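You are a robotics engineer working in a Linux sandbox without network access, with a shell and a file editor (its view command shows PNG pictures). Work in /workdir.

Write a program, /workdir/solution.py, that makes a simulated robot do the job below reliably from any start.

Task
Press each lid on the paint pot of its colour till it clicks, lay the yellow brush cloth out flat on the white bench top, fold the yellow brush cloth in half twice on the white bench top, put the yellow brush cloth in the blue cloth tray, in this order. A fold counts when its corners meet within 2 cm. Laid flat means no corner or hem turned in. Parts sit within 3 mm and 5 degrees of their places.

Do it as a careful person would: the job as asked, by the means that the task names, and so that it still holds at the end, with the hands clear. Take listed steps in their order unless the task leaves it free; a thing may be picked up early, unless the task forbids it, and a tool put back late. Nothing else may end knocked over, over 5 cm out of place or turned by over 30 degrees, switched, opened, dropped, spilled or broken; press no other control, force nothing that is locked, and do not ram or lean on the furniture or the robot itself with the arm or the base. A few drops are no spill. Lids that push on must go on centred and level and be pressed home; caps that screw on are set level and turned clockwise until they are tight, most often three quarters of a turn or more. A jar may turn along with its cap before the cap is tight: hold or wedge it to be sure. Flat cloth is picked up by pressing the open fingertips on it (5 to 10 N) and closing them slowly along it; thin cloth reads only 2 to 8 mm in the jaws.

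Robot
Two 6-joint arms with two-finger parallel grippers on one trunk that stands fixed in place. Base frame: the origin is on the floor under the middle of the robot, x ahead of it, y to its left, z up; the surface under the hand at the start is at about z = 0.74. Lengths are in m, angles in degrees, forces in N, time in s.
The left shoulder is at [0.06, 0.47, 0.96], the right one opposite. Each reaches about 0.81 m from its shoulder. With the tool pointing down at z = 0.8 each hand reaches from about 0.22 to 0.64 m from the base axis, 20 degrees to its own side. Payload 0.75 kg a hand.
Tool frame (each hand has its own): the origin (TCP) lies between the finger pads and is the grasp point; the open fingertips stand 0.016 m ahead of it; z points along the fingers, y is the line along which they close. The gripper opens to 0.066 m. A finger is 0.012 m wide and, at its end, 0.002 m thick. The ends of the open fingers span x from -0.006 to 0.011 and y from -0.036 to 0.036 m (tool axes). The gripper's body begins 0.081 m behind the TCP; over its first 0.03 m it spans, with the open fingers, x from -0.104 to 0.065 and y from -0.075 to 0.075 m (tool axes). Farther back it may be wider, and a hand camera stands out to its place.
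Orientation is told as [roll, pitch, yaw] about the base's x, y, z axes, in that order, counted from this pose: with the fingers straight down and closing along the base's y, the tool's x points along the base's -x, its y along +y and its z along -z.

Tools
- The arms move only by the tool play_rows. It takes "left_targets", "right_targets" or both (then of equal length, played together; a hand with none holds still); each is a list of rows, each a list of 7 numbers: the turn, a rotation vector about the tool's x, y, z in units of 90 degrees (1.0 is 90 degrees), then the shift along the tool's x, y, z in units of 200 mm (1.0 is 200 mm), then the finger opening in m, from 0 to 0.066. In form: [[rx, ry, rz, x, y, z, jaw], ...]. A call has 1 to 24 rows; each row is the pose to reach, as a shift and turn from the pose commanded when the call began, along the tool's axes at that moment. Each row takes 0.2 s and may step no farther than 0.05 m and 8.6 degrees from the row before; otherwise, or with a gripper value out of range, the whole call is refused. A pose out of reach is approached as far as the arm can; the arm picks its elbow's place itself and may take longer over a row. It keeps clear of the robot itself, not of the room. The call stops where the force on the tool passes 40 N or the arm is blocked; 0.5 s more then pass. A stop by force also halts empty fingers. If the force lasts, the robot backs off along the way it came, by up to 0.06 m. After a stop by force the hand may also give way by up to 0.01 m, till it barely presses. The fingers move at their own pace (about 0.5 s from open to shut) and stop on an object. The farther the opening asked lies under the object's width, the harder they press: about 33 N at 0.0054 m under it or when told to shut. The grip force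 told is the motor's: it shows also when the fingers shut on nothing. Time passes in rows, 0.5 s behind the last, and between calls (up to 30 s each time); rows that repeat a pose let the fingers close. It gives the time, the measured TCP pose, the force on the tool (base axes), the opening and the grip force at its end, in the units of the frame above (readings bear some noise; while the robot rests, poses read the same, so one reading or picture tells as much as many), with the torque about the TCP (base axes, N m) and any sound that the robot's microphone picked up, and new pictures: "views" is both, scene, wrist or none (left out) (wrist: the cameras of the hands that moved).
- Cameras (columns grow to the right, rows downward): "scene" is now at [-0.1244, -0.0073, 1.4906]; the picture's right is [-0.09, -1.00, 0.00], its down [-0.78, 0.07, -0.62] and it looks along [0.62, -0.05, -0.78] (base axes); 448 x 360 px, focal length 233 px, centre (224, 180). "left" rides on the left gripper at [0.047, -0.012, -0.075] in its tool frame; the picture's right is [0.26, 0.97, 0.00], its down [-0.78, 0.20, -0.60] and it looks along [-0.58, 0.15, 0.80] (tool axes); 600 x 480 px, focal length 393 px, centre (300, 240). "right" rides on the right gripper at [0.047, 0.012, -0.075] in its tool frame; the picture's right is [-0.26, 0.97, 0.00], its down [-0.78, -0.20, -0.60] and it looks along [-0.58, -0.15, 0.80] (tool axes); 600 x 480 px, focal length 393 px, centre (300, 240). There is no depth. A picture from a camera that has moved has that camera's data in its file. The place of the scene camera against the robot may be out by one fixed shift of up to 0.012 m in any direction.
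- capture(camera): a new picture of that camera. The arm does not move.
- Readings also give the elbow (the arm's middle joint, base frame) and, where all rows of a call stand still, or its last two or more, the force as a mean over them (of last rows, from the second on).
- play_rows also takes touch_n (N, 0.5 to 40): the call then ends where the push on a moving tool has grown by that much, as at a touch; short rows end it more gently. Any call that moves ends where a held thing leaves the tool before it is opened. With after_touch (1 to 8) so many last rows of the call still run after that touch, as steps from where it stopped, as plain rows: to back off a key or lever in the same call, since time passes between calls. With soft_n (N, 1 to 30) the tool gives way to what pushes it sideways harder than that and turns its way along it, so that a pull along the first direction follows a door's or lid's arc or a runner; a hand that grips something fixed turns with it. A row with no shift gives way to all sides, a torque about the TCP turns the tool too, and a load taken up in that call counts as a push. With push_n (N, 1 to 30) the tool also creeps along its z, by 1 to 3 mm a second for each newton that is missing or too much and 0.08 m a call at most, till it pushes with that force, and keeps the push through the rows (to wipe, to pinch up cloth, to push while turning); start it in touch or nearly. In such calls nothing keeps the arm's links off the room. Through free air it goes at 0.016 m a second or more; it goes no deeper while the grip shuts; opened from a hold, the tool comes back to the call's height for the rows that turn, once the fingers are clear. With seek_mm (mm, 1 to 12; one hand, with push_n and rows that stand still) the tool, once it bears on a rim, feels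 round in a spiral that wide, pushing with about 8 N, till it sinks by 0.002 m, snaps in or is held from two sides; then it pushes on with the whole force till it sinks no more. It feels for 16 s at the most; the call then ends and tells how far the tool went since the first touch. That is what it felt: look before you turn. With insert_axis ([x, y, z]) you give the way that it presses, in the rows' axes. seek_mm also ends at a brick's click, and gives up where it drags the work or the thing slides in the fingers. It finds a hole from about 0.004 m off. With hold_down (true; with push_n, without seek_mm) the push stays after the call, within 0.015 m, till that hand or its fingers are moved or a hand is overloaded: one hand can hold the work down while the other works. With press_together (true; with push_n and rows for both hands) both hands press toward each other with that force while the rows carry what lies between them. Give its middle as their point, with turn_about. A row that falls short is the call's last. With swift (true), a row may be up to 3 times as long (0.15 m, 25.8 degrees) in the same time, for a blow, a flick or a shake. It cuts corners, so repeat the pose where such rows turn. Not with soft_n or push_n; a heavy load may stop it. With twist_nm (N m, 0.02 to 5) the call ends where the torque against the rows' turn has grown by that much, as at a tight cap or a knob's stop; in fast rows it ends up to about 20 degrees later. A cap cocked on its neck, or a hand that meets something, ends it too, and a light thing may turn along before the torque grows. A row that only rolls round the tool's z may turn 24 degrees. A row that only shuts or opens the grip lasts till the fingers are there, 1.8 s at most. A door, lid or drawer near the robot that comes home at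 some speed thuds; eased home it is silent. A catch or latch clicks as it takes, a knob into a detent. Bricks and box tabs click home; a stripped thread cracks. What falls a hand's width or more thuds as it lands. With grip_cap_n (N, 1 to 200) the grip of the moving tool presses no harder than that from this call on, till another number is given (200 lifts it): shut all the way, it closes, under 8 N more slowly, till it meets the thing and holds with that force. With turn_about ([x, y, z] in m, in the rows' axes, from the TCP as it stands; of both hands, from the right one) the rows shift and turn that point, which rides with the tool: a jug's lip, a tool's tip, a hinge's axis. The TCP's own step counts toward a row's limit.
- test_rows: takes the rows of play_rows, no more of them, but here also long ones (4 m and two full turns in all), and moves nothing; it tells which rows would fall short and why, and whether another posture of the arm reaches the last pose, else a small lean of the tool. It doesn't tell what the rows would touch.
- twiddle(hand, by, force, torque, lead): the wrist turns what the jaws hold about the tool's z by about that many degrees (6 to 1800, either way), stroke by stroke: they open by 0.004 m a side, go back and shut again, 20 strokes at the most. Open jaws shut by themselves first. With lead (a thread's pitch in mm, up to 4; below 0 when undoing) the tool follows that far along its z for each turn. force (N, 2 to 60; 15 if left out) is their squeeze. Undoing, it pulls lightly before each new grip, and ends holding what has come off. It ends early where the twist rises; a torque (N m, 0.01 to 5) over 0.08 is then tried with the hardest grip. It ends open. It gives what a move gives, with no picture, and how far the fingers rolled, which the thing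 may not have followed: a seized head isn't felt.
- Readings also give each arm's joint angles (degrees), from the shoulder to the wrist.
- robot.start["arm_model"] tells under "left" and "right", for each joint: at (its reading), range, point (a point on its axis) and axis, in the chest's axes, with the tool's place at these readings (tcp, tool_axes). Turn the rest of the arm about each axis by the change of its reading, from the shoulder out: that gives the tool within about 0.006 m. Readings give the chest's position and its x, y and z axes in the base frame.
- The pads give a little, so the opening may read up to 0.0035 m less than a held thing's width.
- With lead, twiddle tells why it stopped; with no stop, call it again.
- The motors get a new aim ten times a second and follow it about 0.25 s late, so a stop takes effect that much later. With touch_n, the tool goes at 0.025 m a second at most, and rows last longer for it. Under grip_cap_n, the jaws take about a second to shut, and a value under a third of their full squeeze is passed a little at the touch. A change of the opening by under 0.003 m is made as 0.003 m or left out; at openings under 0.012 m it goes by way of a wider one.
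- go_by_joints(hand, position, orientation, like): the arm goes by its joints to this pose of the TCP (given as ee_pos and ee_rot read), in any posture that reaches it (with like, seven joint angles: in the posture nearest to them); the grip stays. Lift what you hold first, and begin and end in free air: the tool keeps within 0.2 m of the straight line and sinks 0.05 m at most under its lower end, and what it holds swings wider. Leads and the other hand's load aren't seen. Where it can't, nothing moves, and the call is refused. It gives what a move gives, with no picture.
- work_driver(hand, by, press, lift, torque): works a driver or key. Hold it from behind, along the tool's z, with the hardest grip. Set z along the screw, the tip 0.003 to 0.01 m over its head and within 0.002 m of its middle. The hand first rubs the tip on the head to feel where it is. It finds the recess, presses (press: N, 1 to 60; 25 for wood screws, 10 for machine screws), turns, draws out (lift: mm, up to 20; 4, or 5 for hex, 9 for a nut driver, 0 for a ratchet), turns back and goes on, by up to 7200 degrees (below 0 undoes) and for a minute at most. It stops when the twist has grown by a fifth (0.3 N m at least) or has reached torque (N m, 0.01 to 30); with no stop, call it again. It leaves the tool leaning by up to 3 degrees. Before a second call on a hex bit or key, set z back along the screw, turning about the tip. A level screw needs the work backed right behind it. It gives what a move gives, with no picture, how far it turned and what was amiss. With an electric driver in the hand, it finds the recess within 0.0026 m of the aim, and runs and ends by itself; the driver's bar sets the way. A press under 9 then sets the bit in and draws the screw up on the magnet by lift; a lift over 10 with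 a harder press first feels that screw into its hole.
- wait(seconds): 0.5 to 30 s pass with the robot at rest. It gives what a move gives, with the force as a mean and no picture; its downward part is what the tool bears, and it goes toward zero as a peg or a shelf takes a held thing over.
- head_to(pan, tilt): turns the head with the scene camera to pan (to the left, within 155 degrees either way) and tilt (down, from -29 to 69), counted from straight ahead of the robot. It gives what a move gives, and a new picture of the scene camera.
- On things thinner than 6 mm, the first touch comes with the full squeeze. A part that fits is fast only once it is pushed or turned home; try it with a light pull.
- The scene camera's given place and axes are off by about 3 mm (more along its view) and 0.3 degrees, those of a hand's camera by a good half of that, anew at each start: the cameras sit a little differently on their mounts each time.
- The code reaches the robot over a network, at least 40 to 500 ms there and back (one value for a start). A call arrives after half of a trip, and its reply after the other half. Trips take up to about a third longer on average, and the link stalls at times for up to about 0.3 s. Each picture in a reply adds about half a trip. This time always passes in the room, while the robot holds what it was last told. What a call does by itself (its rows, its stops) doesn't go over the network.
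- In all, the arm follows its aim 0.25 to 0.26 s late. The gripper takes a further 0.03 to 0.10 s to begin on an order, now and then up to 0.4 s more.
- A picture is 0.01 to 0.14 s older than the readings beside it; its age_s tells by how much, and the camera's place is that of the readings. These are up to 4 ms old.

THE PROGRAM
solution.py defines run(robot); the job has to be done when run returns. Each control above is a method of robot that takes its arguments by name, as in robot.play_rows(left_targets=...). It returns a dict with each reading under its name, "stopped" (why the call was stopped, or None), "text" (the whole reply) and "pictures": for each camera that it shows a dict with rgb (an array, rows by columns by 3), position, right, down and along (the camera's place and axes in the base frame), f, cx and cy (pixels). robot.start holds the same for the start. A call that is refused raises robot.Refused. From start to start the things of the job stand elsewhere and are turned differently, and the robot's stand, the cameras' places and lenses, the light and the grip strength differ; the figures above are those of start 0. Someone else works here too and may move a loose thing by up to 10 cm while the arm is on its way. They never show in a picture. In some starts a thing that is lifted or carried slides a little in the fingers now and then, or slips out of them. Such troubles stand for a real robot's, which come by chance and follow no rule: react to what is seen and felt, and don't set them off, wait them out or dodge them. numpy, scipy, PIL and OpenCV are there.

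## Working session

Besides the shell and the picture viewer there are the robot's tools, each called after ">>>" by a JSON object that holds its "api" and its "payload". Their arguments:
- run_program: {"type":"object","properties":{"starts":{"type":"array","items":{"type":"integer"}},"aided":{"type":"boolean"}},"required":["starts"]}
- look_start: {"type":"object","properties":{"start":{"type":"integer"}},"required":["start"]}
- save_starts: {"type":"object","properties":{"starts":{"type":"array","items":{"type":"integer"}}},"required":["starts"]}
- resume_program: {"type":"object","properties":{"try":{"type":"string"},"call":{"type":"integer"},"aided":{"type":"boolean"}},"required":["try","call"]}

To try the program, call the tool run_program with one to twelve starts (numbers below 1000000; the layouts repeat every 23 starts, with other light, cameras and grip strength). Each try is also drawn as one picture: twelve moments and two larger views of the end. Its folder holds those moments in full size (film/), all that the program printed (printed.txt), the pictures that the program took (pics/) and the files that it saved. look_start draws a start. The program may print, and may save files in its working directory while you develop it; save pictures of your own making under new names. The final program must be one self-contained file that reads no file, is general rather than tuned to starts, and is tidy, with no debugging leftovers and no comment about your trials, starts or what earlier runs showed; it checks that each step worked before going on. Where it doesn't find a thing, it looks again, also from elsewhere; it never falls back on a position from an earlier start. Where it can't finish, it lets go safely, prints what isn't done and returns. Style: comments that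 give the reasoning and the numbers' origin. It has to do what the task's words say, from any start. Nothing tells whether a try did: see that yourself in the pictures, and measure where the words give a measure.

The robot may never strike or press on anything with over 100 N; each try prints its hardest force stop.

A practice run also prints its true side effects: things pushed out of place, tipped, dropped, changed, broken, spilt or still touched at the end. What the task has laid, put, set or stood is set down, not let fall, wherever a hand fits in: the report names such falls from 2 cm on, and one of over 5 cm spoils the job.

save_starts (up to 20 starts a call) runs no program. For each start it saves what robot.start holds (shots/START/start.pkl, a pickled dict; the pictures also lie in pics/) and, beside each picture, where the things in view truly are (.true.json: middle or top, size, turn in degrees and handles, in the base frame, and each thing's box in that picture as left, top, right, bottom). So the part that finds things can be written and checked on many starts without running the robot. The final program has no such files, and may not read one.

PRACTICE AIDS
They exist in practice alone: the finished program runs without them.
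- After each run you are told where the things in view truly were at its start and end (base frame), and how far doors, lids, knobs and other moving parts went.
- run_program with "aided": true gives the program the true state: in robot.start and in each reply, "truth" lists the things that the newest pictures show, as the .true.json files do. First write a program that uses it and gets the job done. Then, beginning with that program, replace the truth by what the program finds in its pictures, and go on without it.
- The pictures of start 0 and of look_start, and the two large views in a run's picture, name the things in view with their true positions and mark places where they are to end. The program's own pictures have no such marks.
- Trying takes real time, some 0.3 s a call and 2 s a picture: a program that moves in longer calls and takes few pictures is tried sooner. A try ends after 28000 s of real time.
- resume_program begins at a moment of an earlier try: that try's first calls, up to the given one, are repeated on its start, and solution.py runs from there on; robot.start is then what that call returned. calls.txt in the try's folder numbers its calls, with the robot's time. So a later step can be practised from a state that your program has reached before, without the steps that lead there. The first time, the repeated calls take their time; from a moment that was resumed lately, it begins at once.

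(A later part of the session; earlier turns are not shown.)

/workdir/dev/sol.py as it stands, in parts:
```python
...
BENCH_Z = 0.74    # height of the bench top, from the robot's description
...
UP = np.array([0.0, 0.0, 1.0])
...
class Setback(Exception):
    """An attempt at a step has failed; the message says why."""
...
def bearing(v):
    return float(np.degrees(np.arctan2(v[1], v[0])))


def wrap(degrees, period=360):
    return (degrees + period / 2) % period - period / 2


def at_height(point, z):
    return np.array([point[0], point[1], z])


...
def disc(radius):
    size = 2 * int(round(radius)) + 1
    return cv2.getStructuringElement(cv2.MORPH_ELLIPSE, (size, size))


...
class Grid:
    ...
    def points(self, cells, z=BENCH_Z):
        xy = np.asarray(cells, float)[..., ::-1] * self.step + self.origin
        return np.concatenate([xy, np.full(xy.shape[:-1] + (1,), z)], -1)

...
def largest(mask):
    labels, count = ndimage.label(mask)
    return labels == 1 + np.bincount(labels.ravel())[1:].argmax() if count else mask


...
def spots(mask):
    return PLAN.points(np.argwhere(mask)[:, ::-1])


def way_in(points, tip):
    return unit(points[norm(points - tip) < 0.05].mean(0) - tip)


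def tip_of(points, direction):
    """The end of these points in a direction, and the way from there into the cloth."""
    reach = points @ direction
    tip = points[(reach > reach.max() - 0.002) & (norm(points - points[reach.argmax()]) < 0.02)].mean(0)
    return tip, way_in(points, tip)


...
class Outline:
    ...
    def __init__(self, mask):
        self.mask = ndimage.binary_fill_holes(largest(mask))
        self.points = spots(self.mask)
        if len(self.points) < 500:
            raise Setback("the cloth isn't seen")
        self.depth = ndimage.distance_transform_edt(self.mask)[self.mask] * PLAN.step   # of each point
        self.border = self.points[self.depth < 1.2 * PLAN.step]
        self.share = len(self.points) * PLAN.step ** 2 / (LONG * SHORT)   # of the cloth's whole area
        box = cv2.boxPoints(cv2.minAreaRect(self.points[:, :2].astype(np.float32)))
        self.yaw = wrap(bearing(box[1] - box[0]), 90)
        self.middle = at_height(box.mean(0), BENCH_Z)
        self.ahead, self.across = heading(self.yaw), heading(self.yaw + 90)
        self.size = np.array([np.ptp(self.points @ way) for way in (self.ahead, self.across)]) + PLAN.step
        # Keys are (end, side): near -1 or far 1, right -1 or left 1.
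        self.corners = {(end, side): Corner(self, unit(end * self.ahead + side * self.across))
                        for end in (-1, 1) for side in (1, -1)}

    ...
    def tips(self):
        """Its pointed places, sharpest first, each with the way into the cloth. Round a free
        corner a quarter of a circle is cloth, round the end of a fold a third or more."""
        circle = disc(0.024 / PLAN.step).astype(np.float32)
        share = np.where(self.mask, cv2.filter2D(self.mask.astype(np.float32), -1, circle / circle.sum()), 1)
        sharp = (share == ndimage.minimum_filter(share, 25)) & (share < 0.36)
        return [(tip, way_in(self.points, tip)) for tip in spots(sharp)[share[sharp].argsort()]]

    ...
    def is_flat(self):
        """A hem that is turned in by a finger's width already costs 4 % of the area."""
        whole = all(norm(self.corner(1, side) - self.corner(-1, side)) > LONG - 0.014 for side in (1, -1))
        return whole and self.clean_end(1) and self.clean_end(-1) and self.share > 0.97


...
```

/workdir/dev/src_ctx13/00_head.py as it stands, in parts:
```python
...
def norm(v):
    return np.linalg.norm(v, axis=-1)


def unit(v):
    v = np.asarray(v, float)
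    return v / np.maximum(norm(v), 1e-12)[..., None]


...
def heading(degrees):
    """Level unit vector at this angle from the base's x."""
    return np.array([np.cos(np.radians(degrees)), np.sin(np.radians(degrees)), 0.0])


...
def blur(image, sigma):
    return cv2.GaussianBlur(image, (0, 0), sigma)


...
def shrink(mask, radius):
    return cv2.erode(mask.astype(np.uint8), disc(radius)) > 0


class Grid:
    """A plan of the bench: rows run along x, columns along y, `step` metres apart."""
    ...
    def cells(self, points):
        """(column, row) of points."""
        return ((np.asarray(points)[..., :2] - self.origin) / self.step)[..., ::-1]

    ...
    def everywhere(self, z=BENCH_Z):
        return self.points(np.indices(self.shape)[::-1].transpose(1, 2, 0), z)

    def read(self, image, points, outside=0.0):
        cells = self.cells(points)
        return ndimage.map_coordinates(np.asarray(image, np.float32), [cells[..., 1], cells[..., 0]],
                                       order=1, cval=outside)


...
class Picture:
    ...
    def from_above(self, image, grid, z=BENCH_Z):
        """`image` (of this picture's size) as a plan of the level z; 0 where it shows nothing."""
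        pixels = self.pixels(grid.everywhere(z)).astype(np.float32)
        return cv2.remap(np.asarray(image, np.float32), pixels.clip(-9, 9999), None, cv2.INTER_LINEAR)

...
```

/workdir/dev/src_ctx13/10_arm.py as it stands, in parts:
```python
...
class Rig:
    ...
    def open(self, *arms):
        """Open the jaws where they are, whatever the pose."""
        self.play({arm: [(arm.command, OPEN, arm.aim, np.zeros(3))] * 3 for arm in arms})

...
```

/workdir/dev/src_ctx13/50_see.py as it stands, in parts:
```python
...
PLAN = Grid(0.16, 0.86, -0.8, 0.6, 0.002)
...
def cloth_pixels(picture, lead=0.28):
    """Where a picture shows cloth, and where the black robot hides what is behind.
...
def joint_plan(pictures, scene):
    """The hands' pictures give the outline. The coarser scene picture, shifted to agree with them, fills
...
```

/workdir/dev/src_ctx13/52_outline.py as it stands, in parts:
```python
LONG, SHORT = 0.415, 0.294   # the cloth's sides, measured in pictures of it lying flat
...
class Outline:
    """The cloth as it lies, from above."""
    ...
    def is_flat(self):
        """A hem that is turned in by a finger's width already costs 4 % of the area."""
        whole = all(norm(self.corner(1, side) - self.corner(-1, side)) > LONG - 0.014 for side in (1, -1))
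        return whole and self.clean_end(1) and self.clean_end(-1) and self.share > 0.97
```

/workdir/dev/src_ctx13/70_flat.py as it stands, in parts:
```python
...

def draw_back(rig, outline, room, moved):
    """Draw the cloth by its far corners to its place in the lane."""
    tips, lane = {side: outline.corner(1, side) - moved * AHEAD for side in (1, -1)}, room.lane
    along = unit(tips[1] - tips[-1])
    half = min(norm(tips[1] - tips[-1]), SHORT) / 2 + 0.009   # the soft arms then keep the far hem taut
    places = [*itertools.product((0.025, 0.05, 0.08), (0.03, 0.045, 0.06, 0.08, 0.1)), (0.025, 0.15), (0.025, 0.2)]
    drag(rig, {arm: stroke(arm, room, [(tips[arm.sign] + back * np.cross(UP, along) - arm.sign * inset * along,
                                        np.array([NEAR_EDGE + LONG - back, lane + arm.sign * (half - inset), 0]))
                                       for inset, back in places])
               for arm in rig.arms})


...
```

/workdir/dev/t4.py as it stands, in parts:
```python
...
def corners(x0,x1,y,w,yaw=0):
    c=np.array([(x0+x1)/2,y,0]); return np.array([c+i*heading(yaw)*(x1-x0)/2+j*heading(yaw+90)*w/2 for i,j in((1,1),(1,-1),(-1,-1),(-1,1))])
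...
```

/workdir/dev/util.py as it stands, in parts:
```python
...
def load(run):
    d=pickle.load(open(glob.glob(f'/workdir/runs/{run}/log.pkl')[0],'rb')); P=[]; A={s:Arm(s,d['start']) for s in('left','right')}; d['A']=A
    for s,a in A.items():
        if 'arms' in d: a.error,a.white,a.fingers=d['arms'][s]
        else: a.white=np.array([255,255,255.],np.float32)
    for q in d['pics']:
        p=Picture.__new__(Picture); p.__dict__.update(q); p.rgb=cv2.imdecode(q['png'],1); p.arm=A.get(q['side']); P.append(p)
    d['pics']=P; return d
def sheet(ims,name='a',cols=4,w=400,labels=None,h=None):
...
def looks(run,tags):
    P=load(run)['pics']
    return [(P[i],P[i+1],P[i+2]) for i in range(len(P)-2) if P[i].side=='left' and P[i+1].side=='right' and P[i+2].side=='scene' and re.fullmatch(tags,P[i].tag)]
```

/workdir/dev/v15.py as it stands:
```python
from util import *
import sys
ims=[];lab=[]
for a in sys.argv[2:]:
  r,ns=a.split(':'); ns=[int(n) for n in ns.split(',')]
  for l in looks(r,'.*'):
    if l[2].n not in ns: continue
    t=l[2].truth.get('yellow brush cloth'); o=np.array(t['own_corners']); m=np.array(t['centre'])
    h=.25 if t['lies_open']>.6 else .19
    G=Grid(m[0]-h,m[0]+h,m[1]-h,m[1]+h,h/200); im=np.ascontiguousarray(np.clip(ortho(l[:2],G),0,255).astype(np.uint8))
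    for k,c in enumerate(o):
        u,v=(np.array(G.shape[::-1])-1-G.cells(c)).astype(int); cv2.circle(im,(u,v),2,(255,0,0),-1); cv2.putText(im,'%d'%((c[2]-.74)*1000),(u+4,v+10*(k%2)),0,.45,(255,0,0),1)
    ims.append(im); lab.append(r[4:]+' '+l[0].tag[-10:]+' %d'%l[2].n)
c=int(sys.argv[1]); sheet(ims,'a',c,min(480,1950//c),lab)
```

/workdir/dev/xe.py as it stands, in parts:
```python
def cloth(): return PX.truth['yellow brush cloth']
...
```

```bash
cd /workdir/dev; cat > t12.py <<'EOF'
# flatness criteria against the truth
from util import *
D=[e for p in('027','028','029','030') for e in pickle.load(open(f'masks_{p}.pkl','rb')) if e['t']['lies_open']>.93]
def ideal(o):
    best=None
    for sw in(0,1):
        a,b=(LONG,SHORT) if not sw else (SHORT,LONG)
        for h in(1,-1):
            R=np.array([[a,b*h],[-a,b*h],[-a,-b*h],[a,-b*h]])/2; c=o[:,:2]-o[:,:2].mean(0); U,_,V=np.linalg.svd(R.T@c); M=U@V
            if np.linalg.det(M)<0: continue
            e=norm(R@M-c)
            if best is None or e.sum()<best.sum(): best=e
    return best
def rect(o):
    yaw=o.yaw
    for _ in range(2):
        A=np.array([heading(yaw),heading(yaw+90)]); uv=(o.border-o.middle)@A.T; pos=[];sl=[];w=[]
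        for k in(0,1):
            for s in(-1,1):
                m=(s*uv[:,k]>0)&(abs(uv[:,1-k])<.35*o.size[1-k])&(s*uv[:,k]>.25*o.size[k]); p=np.polyfit(uv[m,1-k],uv[m,k],1); pos.append(np.median(uv[m,k])); sl.append(p[0]*(1 if k else -1)); w.append(o.size[1-k]**3)
        yaw+=np.degrees(np.average(sl,weights=w))
    pos=np.reshape(pos,(2,2)); size=np.diff(pos)[:,0]+PLAN.step; mid=o.middle+pos.mean(1)@A
    P=PLAN.everywhere(); ins=(abs((P-mid)@A.T)<size/2).all(-1); dist=ndimage.distance_transform_edt(~o.mask)*PLAN.step
    return size,dist[ins].max()
rows=[]
for e in D:
    o=Outline(np.unpackbits(e['mask'])[:PLAN.shape[0]*PLAN.shape[1]].reshape(PLAN.shape)>0); c=np.array(e['t']['own_corners'])
    if o.size[0]<.38: continue
    size,g=rect(o); er=ideal(c)
    rows.append((er.max()*1000*4/3,'%s %d %s open %.2f z%2.0f | old %d share %.3f size %s gap %.0f'%(e['run'][:3]+e['run'][9:],e['n'],e['tag'][-6:],e['t']['lies_open'],(c[:,2].max()-.74)*1000,o.is_flat(),o.share,(size*1000).round(),g*1000)))
for r in sorted(rows):
    if r[0]<60: print('%3.0f'%r[0],r[1])
EOF
python3 t12.py
```

```text
  3 0299 156 w_back open 1.00 z 4 | old 1 share 0.998 size [414. 294.] gap 6
  3 0286 427 w_back open 1.00 z 4 | old 1 share 0.994 size [416. 292.] gap 4
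  4 0277 487 w_back open 1.00 z 7 | old 1 share 0.999 size [415. 293.] gap 4
  4 03011 146 w_back open 1.00 z 4 | old 1 share 0.999 size [417. 292.] gap 4
  4 02915 183 w_back open 1.00 z 1 | old 1 share 1.001 size [417. 293.] gap 7
  5 02916 93 w_back open 1.00 z 6 | old 1 share 1.000 size [416. 293.] gap 6
  5 02713 573 w_back open 1.00 z 3 | old 1 share 0.992 size [415. 292.] gap 4
  5 03016 391 w_back open 1.00 z 1 | old 1 share 1.003 size [414. 294.] gap 7
  5 02822 315 w_back open 1.00 z 4 | old 1 share 0.986 size [416. 289.] gap 6
  5 0306 311 w_back open 1.00 z 5 | old 1 share 0.994 size [414. 293.] gap 7
  6 03022 460 w_back open 1.00 z11 | old 1 share 1.000 size [416. 293.] gap 8
  6 02914 168 w_back open 1.00 z 8 | old 1 share 0.994 size [416. 292.] gap 6
  6 0290 166 w_back open 1.00 z13 | old 1 share 0.984 size [413. 289.] gap 6
  6 0306 165 w_back open 1.00 z 8 | old 1 share 0.993 size [414. 293.] gap 9
  6 02811 164 w_back open 1.00 z 6 | old 1 share 0.991 size [413. 293.] gap 6
  7 02922 98 w_back open 1.00 z 2 | old 1 share 0.992 size [416. 292.] gap 8
  7 02914 399 w_back open 1.00 z 1 | old 1 share 1.001 size [416. 295.] gap 8
  7 02814 117 w_back open 1.00 z 7 | old 1 share 0.995 size [415. 293.] gap 6
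  7 0302 383 w_back open 0.99 z12 | old 1 share 0.996 size [413. 293.] gap 6
  7 02912 513 w_back open 1.00 z 9 | old 0 share 0.999 size [412. 294.] gap 4
  7 0290 472 _test: open 1.00 z14 | old 1 share 0.989 size [413. 292.] gap 11
  7 0290 490 t_down open 1.00 z14 | old 1 share 0.990 size [414. 292.] gap 12
  8 0290 428 _test: open 0.99 z13 | old 1 share 0.986 size [413. 291.] gap 11
  8 0290 446 t_down open 0.99 z13 | old 1 share 0.986 size [413. 291.] gap 11
  8 0295 220 w_back open 1.00 z 6 | old 1 share 0.998 size [414. 294.] gap 6
  8 0290 500 w_back open 1.00 z13 | old 1 share 0.990 size [413. 293.] gap 11
  8 0290 458 w_back open 1.00 z13 | old 1 share 0.989 size [412. 290.] gap 10
  8 0280 248 w_back open 1.00 z 1 | old 1 share 0.980 size [412. 289.] gap 7
  8 0280 265 t_down open 1.00 z 1 | old 1 share 0.981 size [412. 290.] gap 7
  8 02912 333 w_back open 1.00 z 1 | old 0 share 0.995 size [414. 294.] gap 7
  8 0296 206 w_back open 1.00 z 5 | old 1 share 0.992 size [414. 294.] gap 6
  8 0290 512 _test: open 1.00 z14 | old 0 share 0.984 size [413. 291.] gap 12
  8 0290 530 t_down open 1.00 z14 | old 1 share 0.989 size [413. 293.] gap 11
  8 0289 307 w_back open 1.00 z 8 | old 1 share 0.991 size [415. 293.] gap 8
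  8 0290 220 _test: open 1.00 z13 | old 1 share 0.976 size [410. 290.] gap 15
  8 0290 177 _test: open 1.00 z12 | old 1 share 0.970 size [410. 288.] gap 15
  8 0290 195 t_down open 1.00 z12 | old 1 share 0.975 size [411. 289.] gap 16
  8 0280 227 w_back open 1.00 z 2 | old 1 share 0.984 size [414. 289.] gap 10
  8 02816 87 w_back open 1.00 z 6 | old 1 share 0.996 size [415. 293.] gap 8
  9 0305 291 w_back open 0.99 z 3 | old 1 share 0.995 size [415. 292.] gap 7
  9 0290 416 w_back open 0.99 z13 | old 1 share 0.976 size [410. 290.] gap 8
  9 0291 399 w_back open 1.00 z17 | old 1 share 0.997 size [413. 293.] gap 10
  9 0300 126 w_back open 1.00 z 3 | old 1 share 0.985 size [412. 292.] gap 10
  9 0292 100 w_back open 1.00 z 2 | old 1 share 0.992 size [414. 292.] gap 10
  9 03022 113 w_back open 0.99 z 2 | old 1 share 0.986 size [415. 290.] gap 9
 10 0301 170 w_back open 1.00 z 4 | old 1 share 0.993 size [414. 293.] gap 8
 10 02713 312 w_back open 0.98 z 4 | old 1 share 0.996 size [416. 293.] gap 7
 10 03012 353 w_back open 1.00 z 2 | old 0 share 0.999 size [416. 294.] gap 14
 10 03012 370 t_down open 1.00 z 2 | old 0 share 0.998 size [415. 294.] gap 13
 10 0290 207 w_back open 1.00 z13 | old 0 share 0.977 size [412. 288.] gap 7
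 10 03014 281 w_back open 1.00 z 6 | old 1 share 0.999 size [415. 294.] gap 14
 11 0301 182 w_back open 1.00 z 4 | old 1 share 0.988 size [412. 293.] gap 10
 11 02816 105 w_back open 1.00 z 6 | old 1 share 0.991 size [416. 291.] gap 8
 11 02816 122 t_down open 1.00 z 6 | old 1 share 0.992 size [416. 292.] gap 8
 11 03011 395 w_back open 1.00 z10 | old 1 share 1.001 size [414. 295.] gap 13
 11 0299 114 w_back open 1.00 z 4 | old 0 share 0.989 size [412. 295.] gap 17
 12 03012 162 w_back open 1.00 z 3 | old 1 share 0.990 size [413. 292.] gap 11
 12 02912 378 w_back open 0.99 z 5 | old 0 share 0.986 size [412. 294.] gap 10
 12 02912 395 t_down open 0.99 z 5 | old 0 share 0.987 size [412. 294.] gap 12
 12 0301 375 w_back open 1.00 z12 | old 0 share 1.004 size [416. 294.] gap 6
 12 0301 392 t_down open 1.00 z12 | old 0 share 1.005 size [415. 295.] gap 6
 13 0289 287 w_back open 0.99 z 4 | old 1 share 0.978 size [412. 291.] gap 10
 14 02720 328 w_back open 1.00 z19 | old 1 share 1.002 size [417. 293.] gap 4
 14 03012 309 w_back open 1.00 z 1 | old 0 share 0.998 size [415. 294.] gap 13
 14 0271 581 w_back open 1.00 z11 | old 1 share 0.993 size [414. 292.] gap 6
 15 0301 329 w_back open 1.00 z12 | old 0 share 1.000 size [413. 295.] gap 13
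 16 0286 146 ay_out open 0.99 z 3 | old 0 share 0.956 size [402. 289.] gap 20
 16 0286 163 t_down open 0.99 z 3 | old 0 share 0.954 size [398. 291.] gap 15
 16 0295 201 ay_out open 0.98 z 1 | old 0 share 0.949 size [393. 292.] gap 11
 17 02922 369 w_back open 0.99 z16 | old 0 share 0.987 size [412. 293.] gap 8
 17 02922 386 t_down open 0.99 z16 | old 0 share 0.984 size [411. 293.] gap 7
 18 03016 222 w_back open 1.00 z12 | old 0 share 1.001 size [416. 294.] gap 14
 19 03016 282 w_back open 1.00 z13 | old 0 share 0.997 size [415. 293.] gap 15
 19 03016 299 t_down open 1.00 z13 | old 1 share 0.997 size [415. 293.] gap 15
 19 03016 263 w_back open 1.00 z13 | old 0 share 0.999 size [414. 294.] gap 14
 19 0271 334 w_back open 1.00 z20 | old 1 share 0.992 size [415. 291.] gap 13
 19 0305 136 w_back open 1.00 z13 | old 1 share 0.992 size [414. 293.] gap 14
 19 02815 201 w_back open 1.00 z12 | old 1 share 0.994 size [415. 293.] gap 6
 19 03016 203 w_back open 1.00 z11 | old 0 share 0.994 size [413. 294.] gap 14
 19 03022 312 w_back open 1.00 z12 | old 1 share 0.991 size [414. 292.] gap 16
 19 0285 193 w_back open 1.00 z12 | old 1 share 0.997 size [414. 294.] gap 10
 19 02922 326 w_back open 0.99 z16 | old 0 share 0.986 size [412. 292.] gap 14
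 20 02719 586 w_back open 1.00 z14 | old 1 share 1.001 size [417. 293.] gap 7
 21 02816 333 w_back open 1.00 z13 | old 1 share 0.993 size [413. 292.] gap 7
 22 02811 148 ay_out open 0.95 z 3 | old 0 share 0.925 size [390. 289.] gap 10
 24 0305 276 ay_out open 0.94 z 1 | old 0 share 0.892 size [372. 290.] gap 7
 26 0281 204 w_back open 1.00 z 3 | old 0 share 0.998 size [415. 294.] gap 12
 28 0295 444 w_back open 0.99 z 4 | old 1 share 0.989 size [415. 292.] gap 12
 30 0295 426 ay_out open 0.97 z 6 | old 0 share 0.929 size [388. 292.] gap 17
 30 02916 408 w_back open 0.99 z 7 | old 0 share 0.992 size [415. 293.] gap 14
 32 03022 444 ay_out open 0.96 z 6 | old 0 share 0.937 size [386. 292.] gap 8
 32 0290 401 ay_out open 0.95 z16 | old 0 share 0.915 size [388. 288.] gap 13
 32 02719 570 ay_out open 0.99 z14 | old 0 share 0.928 size [385. 292.] gap 14
 34 0271 565 ay_out open 0.94 z12 | old 0 share 0.910 size [377. 291.] gap 4
 34 02911 473 w_back open 1.00 z14 | old 0 share 0.991 size [414. 293.] gap 17
 34 0301 157 ay_out open 0.95 z 2 | old 0 share 0.946 size [391. 291.] gap 17
 36 0306 295 ay_out open 0.95 z 5 | old 0 share 0.933 size [389. 291.] gap 8
 37 02911 517 w_back open 0.99 z15 | old 0 share 0.976 size [410. 292.] gap 14
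 37 02911 534 t_down open 0.99 z15 | old 0 share 0.977 size [410. 292.] gap 14
 37 02912 497 ay_out open 0.94 z 9 | old 0 share 0.934 size [384. 292.] gap 12
 39 0302 369 ay_out open 0.94 z10 | old 0 share 0.929 size [387. 292.] gap 17
 40 02914 155 ay_out open 0.97 z 2 | old 0 share 0.952 size [394. 292.] gap 11
 41 02815 185 ay_out open 0.95 z12 | old 0 share 0.935 size [393. 288.] gap 19
 43 0281 186 ay_out open 0.97 z 1 | old 0 share 0.949 size [397. 288.] gap 11
 44 03012 291 ay_out open 0.96 z 1 | old 0 share 0.935 size [390. 291.] gap 15
 46 03022 90 ay_out open 0.97 z 2 | old 0 share 0.943 size [395. 288.] gap 16
 47 0289 271 ay_out open 0.94 z 6 | old 0 share 0.897 size [372. 292.] gap 14
 47 02916 76 ay_out open 0.96 z 1 | old 0 share 0.925 size [387. 291.] gap 13
 50 0282 450 w_back open 1.00 z 4 | old 0 share 0.994 size [416. 293.] gap 21
 50 0282 467 t_down open 1.00 z 4 | old 0 share 0.995 size [416. 293.] gap 23
 51 03016 186 ay_out open 0.98 z 7 | old 0 share 0.961 size [402. 291.] gap 26
 51 02816 318 ay_out open 0.95 z14 | old 0 share 0.937 size [394. 289.] gap 14
 52 02916 395 ay_out open 0.94 z 1 | old 0 share 0.924 size [386. 288.] gap 16
 52 0282 375 w_back open 1.00 z 5 | old 0 share 0.991 size [414. 294.] gap 23
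 53 0282 413 w_back open 1.00 z 5 | old 0 share 0.989 size [415. 293.] gap 25
 58 0285 175 ay_out open 0.96 z 7 | old 0 share 0.933 size [390. 290.] gap 24
 59 0280 212 ay_out open 0.94 z26 | old 0 share 0.901 size [383. 287.] gap 20
```

```bash
cd /workdir/dev; cat > t13.py <<'EOF'
exec(open('t12.py').read().split('rows=[]')[0].replace("return size,dist[ins].max()","return size,mid,A"))
R={-1:[],1:[]}
for e in D:
    o=Outline(np.unpackbits(e['mask'])[:PLAN.shape[0]*PLAN.shape[1]].reshape(PLAN.shape)>0); c=np.array(e['t']['own_corners'])
    if o.size[0]<.38 or 'draw_back' not in e['tag']: continue
    size,mid,A=rect(o)
    if size[0]<.405 or size[1]<.28: continue
    shift=np.median([ (c[norm(c-(mid+np.array(k)*size/2@A)).argmin()]-(mid+np.array(k)*size/2@A)) for k in o.corners],axis=0)
    for k,C in o.corners.items():
        p=mid+np.array(k)*size/2@A; out=unit(np.array(k)@A); t=c[norm(c-p).argmin()]
        g=norm(o.points-p).min(); miss=(norm(PLAN.everywhere()-p)<.03)&(abs((PLAN.everywhere()-mid)@A.T)<size/2-.002).all(-1)&~o.mask
        R[k[0]].append((-(t-p-shift)@out*1000,(t[2]-.74)*1000,g*1000,miss.sum()*4,C.clean,e['run'][:3]+e['run'][9:],e['n'],k[1]))
for end in R:
    print('END',end)
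    for r in sorted(R[end]):
        if r[0]>7 or r[2]>8.5 or not r[4]: print('in %3.0f z %2.0f gap %2.0f area %3d clean %d %s %d %d'%r)
    print(len(R[end]))
EOF
python3 t13.py
```

```text
END -1
in   1 z  1 gap 10 area  96 clean 1 0295 444 -1
in   1 z  1 gap  9 area 172 clean 1 0290 416 -1
in   2 z  1 gap  9 area 188 clean 1 0289 287 -1
in   2 z  1 gap  9 area  64 clean 1 0280 248 -1
in   2 z  1 gap 12 area 192 clean 1 0299 114 -1
in   3 z  3 gap  9 area 172 clean 1 0305 291 -1
in   3 z  1 gap 12 area 140 clean 1 0290 458 -1
in   3 z  1 gap  9 area  64 clean 1 03016 391 -1
in   3 z 13 gap  9 area  24 clean 1 0290 416 1
in   4 z  8 gap 10 area 128 clean 1 0306 165 -1
in   4 z  1 gap 11 area 160 clean 1 0280 227 -1
in   4 z  2 gap  9 area 140 clean 1 02816 105 -1
in   4 z  1 gap  9 area 100 clean 1 0306 311 -1
in   4 z  1 gap 14 area 196 clean 1 0290 500 -1
in   5 z  4 gap  9 area 144 clean 1 03022 460 -1
in   5 z  1 gap 10 area 144 clean 1 02816 87 -1
in   5 z  2 gap 11 area 200 clean 1 02922 98 -1
in   5 z  1 gap  9 area  68 clean 1 02719 586 -1
in   5 z  1 gap 11 area 152 clean 1 03022 113 -1
in   6 z  1 gap 10 area 200 clean 1 0292 100 -1
in   6 z  8 gap 11 area 136 clean 1 0291 399 -1
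in   6 z 14 gap 10 area  60 clean 1 02922 369 -1
in   6 z  1 gap  9 area 140 clean 1 03012 353 -1
in   6 z  1 gap 11 area 140 clean 1 0300 126 -1
in   7 z  1 gap  9 area 128 clean 1 02914 399 -1
in   8 z  3 gap  5 area   0 clean 1 02720 328 1
in   8 z  4 gap 11 area 224 clean 1 0301 182 -1
in   8 z  4 gap 10 area 156 clean 1 0301 170 -1
in   8 z  3 gap 10 area  88 clean 1 0281 204 -1
in   9 z  2 gap 12 area 196 clean 1 03012 162 -1
in   9 z 19 gap  1 area   0 clean 1 02720 328 -1
in   9 z 13 gap  8 area 104 clean 1 02816 333 -1
in   9 z  1 gap 15 area 280 clean 1 03014 281 -1
in  10 z  2 gap 14 area 232 clean 1 0301 329 -1
in  11 z  1 gap 15 area 220 clean 0 02922 326 -1
in  11 z  9 gap 14 area 164 clean 1 03011 395 -1
in  12 z  1 gap 13 area 212 clean 1 03012 309 -1
in  12 z 15 gap 15 area 148 clean 1 02911 517 -1
in  13 z  1 gap 16 area 236 clean 1 0271 334 -1
in  14 z  1 gap 18 area 332 clean 1 03014 239 -1
in  14 z 14 gap 17 area 232 clean 1 02911 473 -1
in  17 z 12 gap 17 area 264 clean 1 03022 312 -1
in  17 z 12 gap 17 area 156 clean 0 03016 222 -1
in  17 z 13 gap 17 area 176 clean 0 03016 282 -1
in  17 z 12 gap 12 area 140 clean 1 0285 193 -1
in  17 z 13 gap 15 area 152 clean 1 0305 136 -1
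in  18 z 13 gap 16 area 168 clean 0 03016 263 -1
in  18 z 11 gap 16 area 196 clean 0 03016 203 -1
148
END 1
in  -1 z  1 gap  4 area   0 clean 0 02911 517 -1
in   2 z  1 gap  2 area   0 clean 0 02912 513 1
in   4 z  1 gap  0 area   0 clean 0 02912 378 -1
in   4 z  1 gap  7 area  36 clean 0 02916 408 1
in   4 z  1 gap  9 area  72 clean 1 02914 399 1
in   5 z  1 gap 11 area 156 clean 0 03012 309 1
in   5 z  1 gap  4 area   8 clean 0 02912 333 -1
in   6 z  1 gap 12 area 108 clean 1 02912 378 1
in   7 z  1 gap 16 area 228 clean 1 03012 353 1
in   7 z  6 gap  4 area  12 clean 1 02816 105 1
in   8 z  3 gap  8 area 136 clean 1 0289 287 1
in   8 z  1 gap  6 area  52 clean 1 02713 312 1
in   9 z  1 gap 18 area 276 clean 0 0299 114 -1
in  10 z 11 gap  3 area   0 clean 1 0271 581 -1
in  11 z 12 gap  4 area  56 clean 0 0301 329 1
in  12 z 12 gap  4 area 128 clean 0 0301 375 1
in  13 z 20 gap  1 area   4 clean 1 0271 334 1
in  13 z 16 gap  1 area  40 clean 0 02922 369 1
in  14 z 16 gap  1 area  44 clean 0 02922 326 1
in  16 z 12 gap  6 area  20 clean 1 02815 201 1
in  16 z 11 gap  4 area   0 clean 1 02816 333 1
in  19 z 14 gap  6 area  20 clean 1 02719 586 1
in  24 z  1 gap 13 area 104 clean 0 0281 204 1
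in  25 z  1 gap 12 area 124 clean 1 0295 444 -1
in  29 z  1 gap 15 area 176 clean 0 02916 408 -1
in  29 z  1 gap 17 area 208 clean 0 02911 473 1
in  30 z  1 gap 16 area 236 clean 0 02911 517 1
in  48 z  1 gap 24 area 480 clean 0 0282 450 1
in  50 z  1 gap 24 area 528 clean 0 0282 375 1
in  52 z  1 gap 26 area 556 clean 0 0282 413 1
in 102 z  2 gap 47 area 592 clean 0 03014 239 1
148
```

```bash
cd /workdir/dev; cat ed.py; cat > ../src/52_outline.py <<'EOF'


LONG, SHORT = 0.415, 0.294   # the cloth's sides, measured in pictures of it lying flat
LAYER = 0.002                # what each layer adds to the height, by the jaws' readings
AHEAD, LEFT = heading(0), heading(90)


class Outline:
    """The cloth as it lies, from above. Its ends are near (-1) and far (1), its sides right (-1) and left (1)."""

    def __init__(self, mask):
        self.mask = ndimage.binary_fill_holes(largest(mask))
        self.points = spots(self.mask)
        if len(self.points) < 500:
            raise Setback("the cloth isn't seen")
        self.depth = ndimage.distance_transform_edt(self.mask)[self.mask] * PLAN.step   # of each point
        self.share = len(self.points) * PLAN.step ** 2 / (LONG * SHORT)   # of the cloth's whole area
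        box = cv2.boxPoints(cv2.minAreaRect(self.points[:, :2].astype(np.float32)))
        self.yaw = wrap(bearing(box[1] - box[0]), 90)
        for _ in range(2):
            self.meetings = {}
            for end, side in itertools.product((-1, 1), repeat=2):
                normals, offsets = zip(self.edge(end * heading(self.yaw)), self.edge(side * heading(self.yaw + 90)))
                self.meetings[end, side] = at_height(np.linalg.solve(np.array(normals)[:, :2], offsets), BENCH_Z)
            ahead, across = np.array(list(self.meetings)).T @ np.array(list(self.meetings.values())) / 2
            self.yaw, self.size = bearing(ahead + np.cross(across, UP)), norm(np.array([ahead, across]))
        self.middle = np.mean(list(self.meetings.values()), axis=0)
        self.ahead, self.across = heading(self.yaw), heading(self.yaw + 90)

    def edge(self, outward):
        """The line (normal, offset) along the middle three quarters of the side that faces this way.
        It goes by medians, which a raised or tucked piece doesn't disturb."""
        along = np.cross(UP, outward)
        place = self.points @ along
        limits = place.min() + np.ptp(place) * np.linspace(0.125, 0.875, 25)
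        reach = ndimage.maximum(self.points @ outward, np.digitize(place, limits), np.arange(1, 25))
        slope = np.clip(np.median(reach[12:] - reach[:12]) / (limits[12] - limits[0]), -0.3, 0.3)
        return outward - slope * along, np.median(reach - slope * (limits[1:] + limits[:-1]) / 2) + PLAN.step / 4

    def gap(self, end, side):
        """How far the cloth stays from where its edges would meet."""
        return norm(self.points - self.meetings[end, side]).min()

    def corner(self, end, side):
        if self.gap(end, side) < 0.02:
            return self.meetings[end, side]
        return tip_of(self.points, unit(end * self.ahead + side * self.across))[0]

    def widest(self):
        return self.points[self.depth.argmax()]

    def tips(self):
        """Its pointed places, sharpest first, each with the way into the cloth. Round a free
        corner a quarter of a circle is cloth, round the end of a fold a third or more."""
        circle = disc(0.024 / PLAN.step).astype(np.float32)
        share = np.where(self.mask, cv2.filter2D(self.mask.astype(np.float32), -1, circle / circle.sum()), 1)
        sharp = (share == ndimage.minimum_filter(share, 25)) & (share < 0.36)
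        return [(tip, way_in(self.points, tip)) for tip in spots(sharp)[share[sharp].argsort()]]

    def whole_end(self, end):
        """Whether an end is a whole short side with both its corners. The smallest tuck takes 12 mm off a corner.
        At the near end, which has hung out straight, a corner that was pinched stands up and hides up to 18."""
        width = norm(self.meetings[end, 1] - self.meetings[end, -1])
        return abs(width - SHORT) < 0.015 and max(self.gap(end, 1), self.gap(end, -1)) < (0.0115 if end > 0 else 0.019)

    def is_flat(self):
        """A hem that is turned in by a finger's width already costs 4 % of the area."""
        return self.whole_end(1) and self.whole_end(-1) and self.size[0] > LONG - 0.008 and self.share > 0.97
EOF
cat ../src/*.py > sol.py; cat > t13.py <<'EOF'
exec(open('t12.py').read().split('def rect')[0])
import time; t0=time.time(); rows=[]; E=[]
for e in D:
    o=Outline(np.unpackbits(e['mask'])[:PLAN.shape[0]*PLAN.shape[1]].reshape(PLAN.shape)>0); c=np.array(e['t']['own_corners'])
    if 'draw_back' not in e['tag']: continue
    er=ideal(c).max()*1000*4/3
    if er<12: E.append([(o.corner(*k)-c[norm(c-o.corner(*k)).argmin()])[:2]*1000 for k in o.meetings])
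    if (er>20)!=(not o.is_flat()): rows.append((er,'%s %d flat %d share %.3f size %s gaps %s'%(e['run'],e['n'],o.is_flat(),o.share,(o.size*1000).round(),[round(o.gap(*k)*1000) for k in o.meetings])))
for r in sorted(rows): print('%3.0f'%r[0],r[1])
print(np.mean(E,0).round(1),np.std(E,0).round(1),len(E),(time.time()-t0)/len(D))
EOF
python3 t13.py
```

```text
def sub(f,a,b):
    s=open(f).read(); assert s.count(a)==1,(f,a,s.count(a)); open(f,'w').write(s.replace(a,b))
def between(f,a,b,new):
    s=open(f).read(); i=s.index(a); j=s.index(b,i) if b else len(s); open(f,'w').write(s[:i]+new+s[j:])
 10 030_start12 353 flat 0 share 0.999 size [414. 293.] gaps [7, 3, 1, 14]
 10 029_start0 207 flat 0 share 0.977 size [412. 291.] gaps [3, 4, 5, 9]
 11 029_start9 114 flat 0 share 0.989 size [411. 296.] gaps [9, 3, 19, 4]
 12 029_start12 378 flat 0 share 0.986 size [409. 294.] gaps [4, 3, 1, 14]
 20 027_start19 586 flat 1 share 1.001 size [416. 295.] gaps [6, 3, 4, 8]
 21 028_start16 333 flat 1 share 0.993 size [414. 293.] gaps [5, 8, 1, 1]
[[-0.8 -2.5]
 [-2.3  0.2]
 [-0.3 -2.3]
 [ 0.1  3.3]] [[4.6 3.4]
 [3.9 2.5]
 [5.3 5.1]
 [4.7 4.6]] 46 0.03571929697130547
```

```bash
cd /workdir/dev; cat > t14.py <<'EOF'
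# sharp shading inside folded outlines
from util import *
import sys
FINE=Grid(.2,.75,-.5,.25,.001)
def ridges(pictures,o,s1=1.2,s2=3):
    best=np.zeros(FINE.shape,np.float32)
    inner=PLAN.read(shrink(o.mask,7),FINE.everywhere())>.5
    for p in pictures:
        L=p.from_above(np.log(p.rgb[...,:2].astype(np.float32).mean(2)+10),FINE,.746)
        cl,hid=cloth_pixels(p,.1)
        ok=shrink(p.from_above(~hid&cl,FINE,.746)>.99,7)&inner
        best=np.maximum(best,abs(blur(L,s1)-blur(L,s2))*ok)
    return best
if __name__=='__main__':
  ims=[];lab=[]
  for pre in sys.argv[2:]:
    for d in sorted(glob.glob(f'/workdir/runs/{pre}_start*')):
        r=d.split('/')[-1]
        for l in looks(r,sys.argv[1]):
            o=Outline(joint_plan(l[:2],l[2])); c=np.array(l[2].truth['yellow brush cloth']['own_corners']); dd=norm((c-np.roll(c,1,0))[:,:2]); err=np.sort(dd)[1] if o.share>.36 else norm((c[:,None]-c)[...,:2]).max()
            R=ridges(l[:2],o); u,v=FINE.cells(o.middle).astype(int)
            print(r,l[2].n,'err %3.0f'%(err*1000),'size',(o.size*1000).round(),'gaps',[round(o.gap(*k)*1000) for k in o.meetings],'sides',[round(norm(o.meetings[1,s]-o.meetings[-1,s])*1000) for s in(1,-1)],[round(norm(o.meetings[s,1]-o.meetings[s,-1])*1000) for s in(-1,1)],'sharp',[(R>t).sum() for t in(.02,.03,.05)])
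            ims.append(np.pad(R,200)[v+200-130:v+200+130,u+200-170:u+200+170][::-1,::-1]*4000); lab.append('%s %d e%.0f'%(r[1:3]+r[9:],l[2].n,err*1000))
  sheet(ims,'a',6,320,lab)
EOF
python3 t14.py 'fold_first:fold_first' 029 030
```

```text
030_start0 160 err  10 size [206. 294.] gaps [5, 5, 5, 4] sides [203, 208] [297, 291] sharp [np.int64(5), np.int64(0), np.int64(0)]
030_start1 216 err  40 size [214. 297.] gaps [2, 3, 19, 7] sides [222, 206] [297, 297] sharp [np.int64(643), np.int64(459), np.int64(303)]
030_start11 178 err   8 size [208. 295.] gaps [3, 1, 3, 7] sides [210, 205] [295, 295] sharp [np.int64(17), np.int64(0), np.int64(0)]
030_start11 426 err   5 size [207. 295.] gaps [2, 3, 4, 6] sides [209, 204] [298, 293] sharp [np.int64(4), np.int64(0), np.int64(0)]
030_start12 196 err  37 size [222. 297.] gaps [3, 3, 16, 8] sides [227, 216] [298, 295] sharp [np.int64(70), np.int64(0), np.int64(0)]
030_start14 313 err  57 size [187. 295.] gaps [10, 2, 1, 3] sides [178, 197] [300, 290] sharp [np.int64(4215), np.int64(2434), np.int64(1125)]
030_start2 418 err  19 size [206. 298.] gaps [5, 1, 7, 12] sides [203, 208] [298, 298] sharp [np.int64(49), np.int64(0), np.int64(0)]
030_start22 146 err  36 size [218. 296.] gaps [3, 7, 9, 9] sides [224, 213] [301, 291] sharp [np.int64(150), np.int64(2), np.int64(0)]
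030_start22 346 err  40 size [221. 295.] gaps [4, 8, 35, 6] sides [219, 223] [298, 292] sharp [np.int64(556), np.int64(273), np.int64(139)]
030_start22 492 err  10 size [205. 296.] gaps [3, 3, 4, 4] sides [205, 206] [296, 296] sharp [np.int64(148), np.int64(18), np.int64(6)]
030_start5 168 err  42 size [213. 292.] gaps [0, 7, 14, 12] sides [215, 210] [297, 287] sharp [np.int64(614), np.int64(120), np.int64(0)]
030_start5 323 err   5 size [206. 295.] gaps [1, 1, 7, 6] sides [209, 204] [295, 295] sharp [np.int64(235), np.int64(6), np.int64(0)]
030_start6 197 err  45 size [186. 296.] gaps [5, 5, 2, 9] sides [186, 186] [299, 293] sharp [np.int64(2333), np.int64(1548), np.int64(834)]
030_start6 342 err  69 size [189. 293.] gaps [3, 3, 2, 6] sides [189, 189] [291, 296] sharp [np.int64(2559), np.int64(1678), np.int64(736)]
```

```bash
cd /workdir/dev; sed -i 's/\[(R>t).sum() for/[int((R>t).sum()) for/' t14.py; python3 - <<'EOF'
from util import *
import collections
print(collections.Counter(l[0].tag for d in glob.glob('/workdir/runs/029_start*') for l in looks(d.split('/')[-1],'.*')))
EOF
python3 t14.py '(turn_half|fold_second|bring_to|fold_along|fold_across).*' 029 030
```

```text
Counter({'spread:put_down': 38, 'spread:lay_out': 31, 'straighten:draw_back': 27, 'pinched': 13, 'held': 13, 'fold_across:': 13, 'spread:': 12, 'fold_along:fold_across': 12, 'tap_test:': 5, 'spread:draw_back': 3})
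029_start0 254 err  76 size [182. 296.] gaps [4, 2, 10, 4] sides [172, 191] [293, 299] sharp [2546, 1257, 538]
029_start0 277 err 163 size [192. 147.] gaps [6, 20, 4, 22] sides [214, 170] [153, 145] sharp [7076, 5543, 3674]
029_start1 434 err  15 size [205. 296.] gaps [8, 3, 12, 5] sides [208, 203] [294, 299] sharp [251, 115, 89]
029_start1 462 err  54 size [211. 144.] gaps [2, 6, 28, 8] sides [213, 213] [116, 171] sharp [5305, 3934, 2296]
029_start14 201 err   3 size [205. 297.] gaps [5, 3, 1, 3] sides [205, 205] [303, 292] sharp [89, 0, 0]
029_start14 225 err 128 size [209. 144.] gaps [31, 4, 2, 2] sides [208, 212] [171, 116] sharp [7162, 6108, 4704]
029_start14 434 err   9 size [205. 297.] gaps [1, 2, 1, 4] sides [210, 200] [301, 293] sharp [89, 3, 0]
029_start15 219 err  41 size [196. 297.] gaps [1, 5, 5, 13] sides [199, 192] [298, 296] sharp [2486, 984, 374]
029_start15 241 err  45 size [198. 131.] gaps [2, 5, 7, 5] sides [188, 207] [130, 132] sharp [6288, 4828, 3170]
029_start16 132 err  60 size [188. 297.] gaps [1, 4, 2, 4] sides [188, 188] [297, 297] sharp [1967, 1113, 612]
029_start16 165 err  98 size [190. 134.] gaps [1, 5, 16, 2] sides [192, 188] [123, 145] sharp [6222, 4778, 3145]
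029_start16 445 err  16 size [204. 297.] gaps [1, 3, 15, 3] sides [206, 203] [298, 295] sharp [93, 0, 0]
029_start16 472 err  80 size [183. 271.] gaps [18, 25, 19, 3] sides [145, 225] [261, 289] sharp [6394, 4142, 2253]
029_start2 142 err  53 size [184. 295.] gaps [1, 5, 16, 0] sides [167, 202] [299, 293] sharp [1875, 1181, 583]
029_start2 179 err 118 size [199. 140.] gaps [5, 6, 20, 7] sides [170, 229] [155, 133] sharp [4950, 3939, 2720]
029_start22 137 err  59 size [200. 298.] gaps [2, 12, 27, 3] sides [173, 227] [298, 300] sharp [2541, 1577, 681]
029_start22 168 err 107 size [212. 143.] gaps [6, 3, 19, 19] sides [211, 213] [131, 154] sharp [4697, 3672, 2423]
029_start5 259 err  26 size [206. 296.] gaps [3, 3, 14, 6] sides [195, 218] [297, 294] sharp [1337, 466, 30]
029_start5 287 err  52 size [227. 141.] gaps [11, 3, 8, 6] sides [217, 236] [139, 144] sharp [162, 75, 11]
029_start5 479 err  13 size [204. 298.] gaps [3, 1, 14, 6] sides [205, 202] [299, 297] sharp [157, 1, 0]
029_start5 502 err  56 size [209. 120.] gaps [5, 5, 20, 5] sides [215, 203] [118, 122] sharp [4992, 3771, 2101]
029_start6 241 err   2 size [206. 296.] gaps [3, 1, 5, 5] sides [204, 209] [298, 293] sharp [68, 0, 0]
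029_start6 267 err  34 size [208. 141.] gaps [1, 3, 17, 2] sides [208, 213] [111, 170] sharp [5480, 4267, 2494]
029_start9 191 err   7 size [205. 296.] gaps [4, 1, 3, 4] sides [205, 205] [297, 295] sharp [29, 0, 0]
029_start9 216 err  26 size [207. 141.] gaps [2, 1, 7, 3] sides [205, 210] [134, 147] sharp [22, 0, 0]
030_start0 171 err  13 size [296. 198.] gaps [4, 7, 6, 1] sides [299, 294] [197, 200] sharp [174, 83, 56]
030_start0 197 err  14 size [150. 206.] gaps [5, 4, 5, 13] sides [146, 153] [206, 206] sharp [0, 0, 0]
030_start0 209 err  14 size [213. 149.] gaps [1, 19, 8, 9] sides [212, 214] [143, 154] sharp [785, 617, 335]
030_start11 189 err   8 size [296. 196.] gaps [1, 4, 10, 1] sides [297, 297] [181, 210] sharp [1323, 546, 141]
030_start11 216 err  22 size [149. 209.] gaps [7, 1, 13, 15] sides [138, 159] [205, 214] sharp [768, 216, 89]
030_start11 227 err  21 size [214. 141.] gaps [1, 17, 7, 7] sides [213, 214] [135, 148] sharp [1287, 984, 562]
030_start11 437 err   5 size [295. 204.] gaps [1, 3, 6, 0] sides [300, 290] [203, 205] sharp [126, 105, 82]
030_start11 465 err  14 size [147. 207.] gaps [7, 6, 12, 1] sides [147, 147] [207, 207] sharp [103, 64, 45]
030_start11 478 err  15 size [208. 142.] gaps [4, 13, 5, 7] sides [209, 208] [145, 138] sharp [125, 95, 55]
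030_start2 430 err  20 size [297. 192.] gaps [4, 7, 15, 1] sides [297, 298] [184, 201] sharp [552, 192, 11]
030_start5 334 err   5 size [295. 200.] gaps [5, 2, 9, 4] sides [296, 296] [187, 212] sharp [654, 51, 0]
```

```bash
cd /workdir/dev; python3 v15.py 4 030_start0:171,197,209 030_start11:189,216,227,437,465,478 030_start2:430 030_start5:334 029_start9:216 && echo ok
```

```text
ok
```

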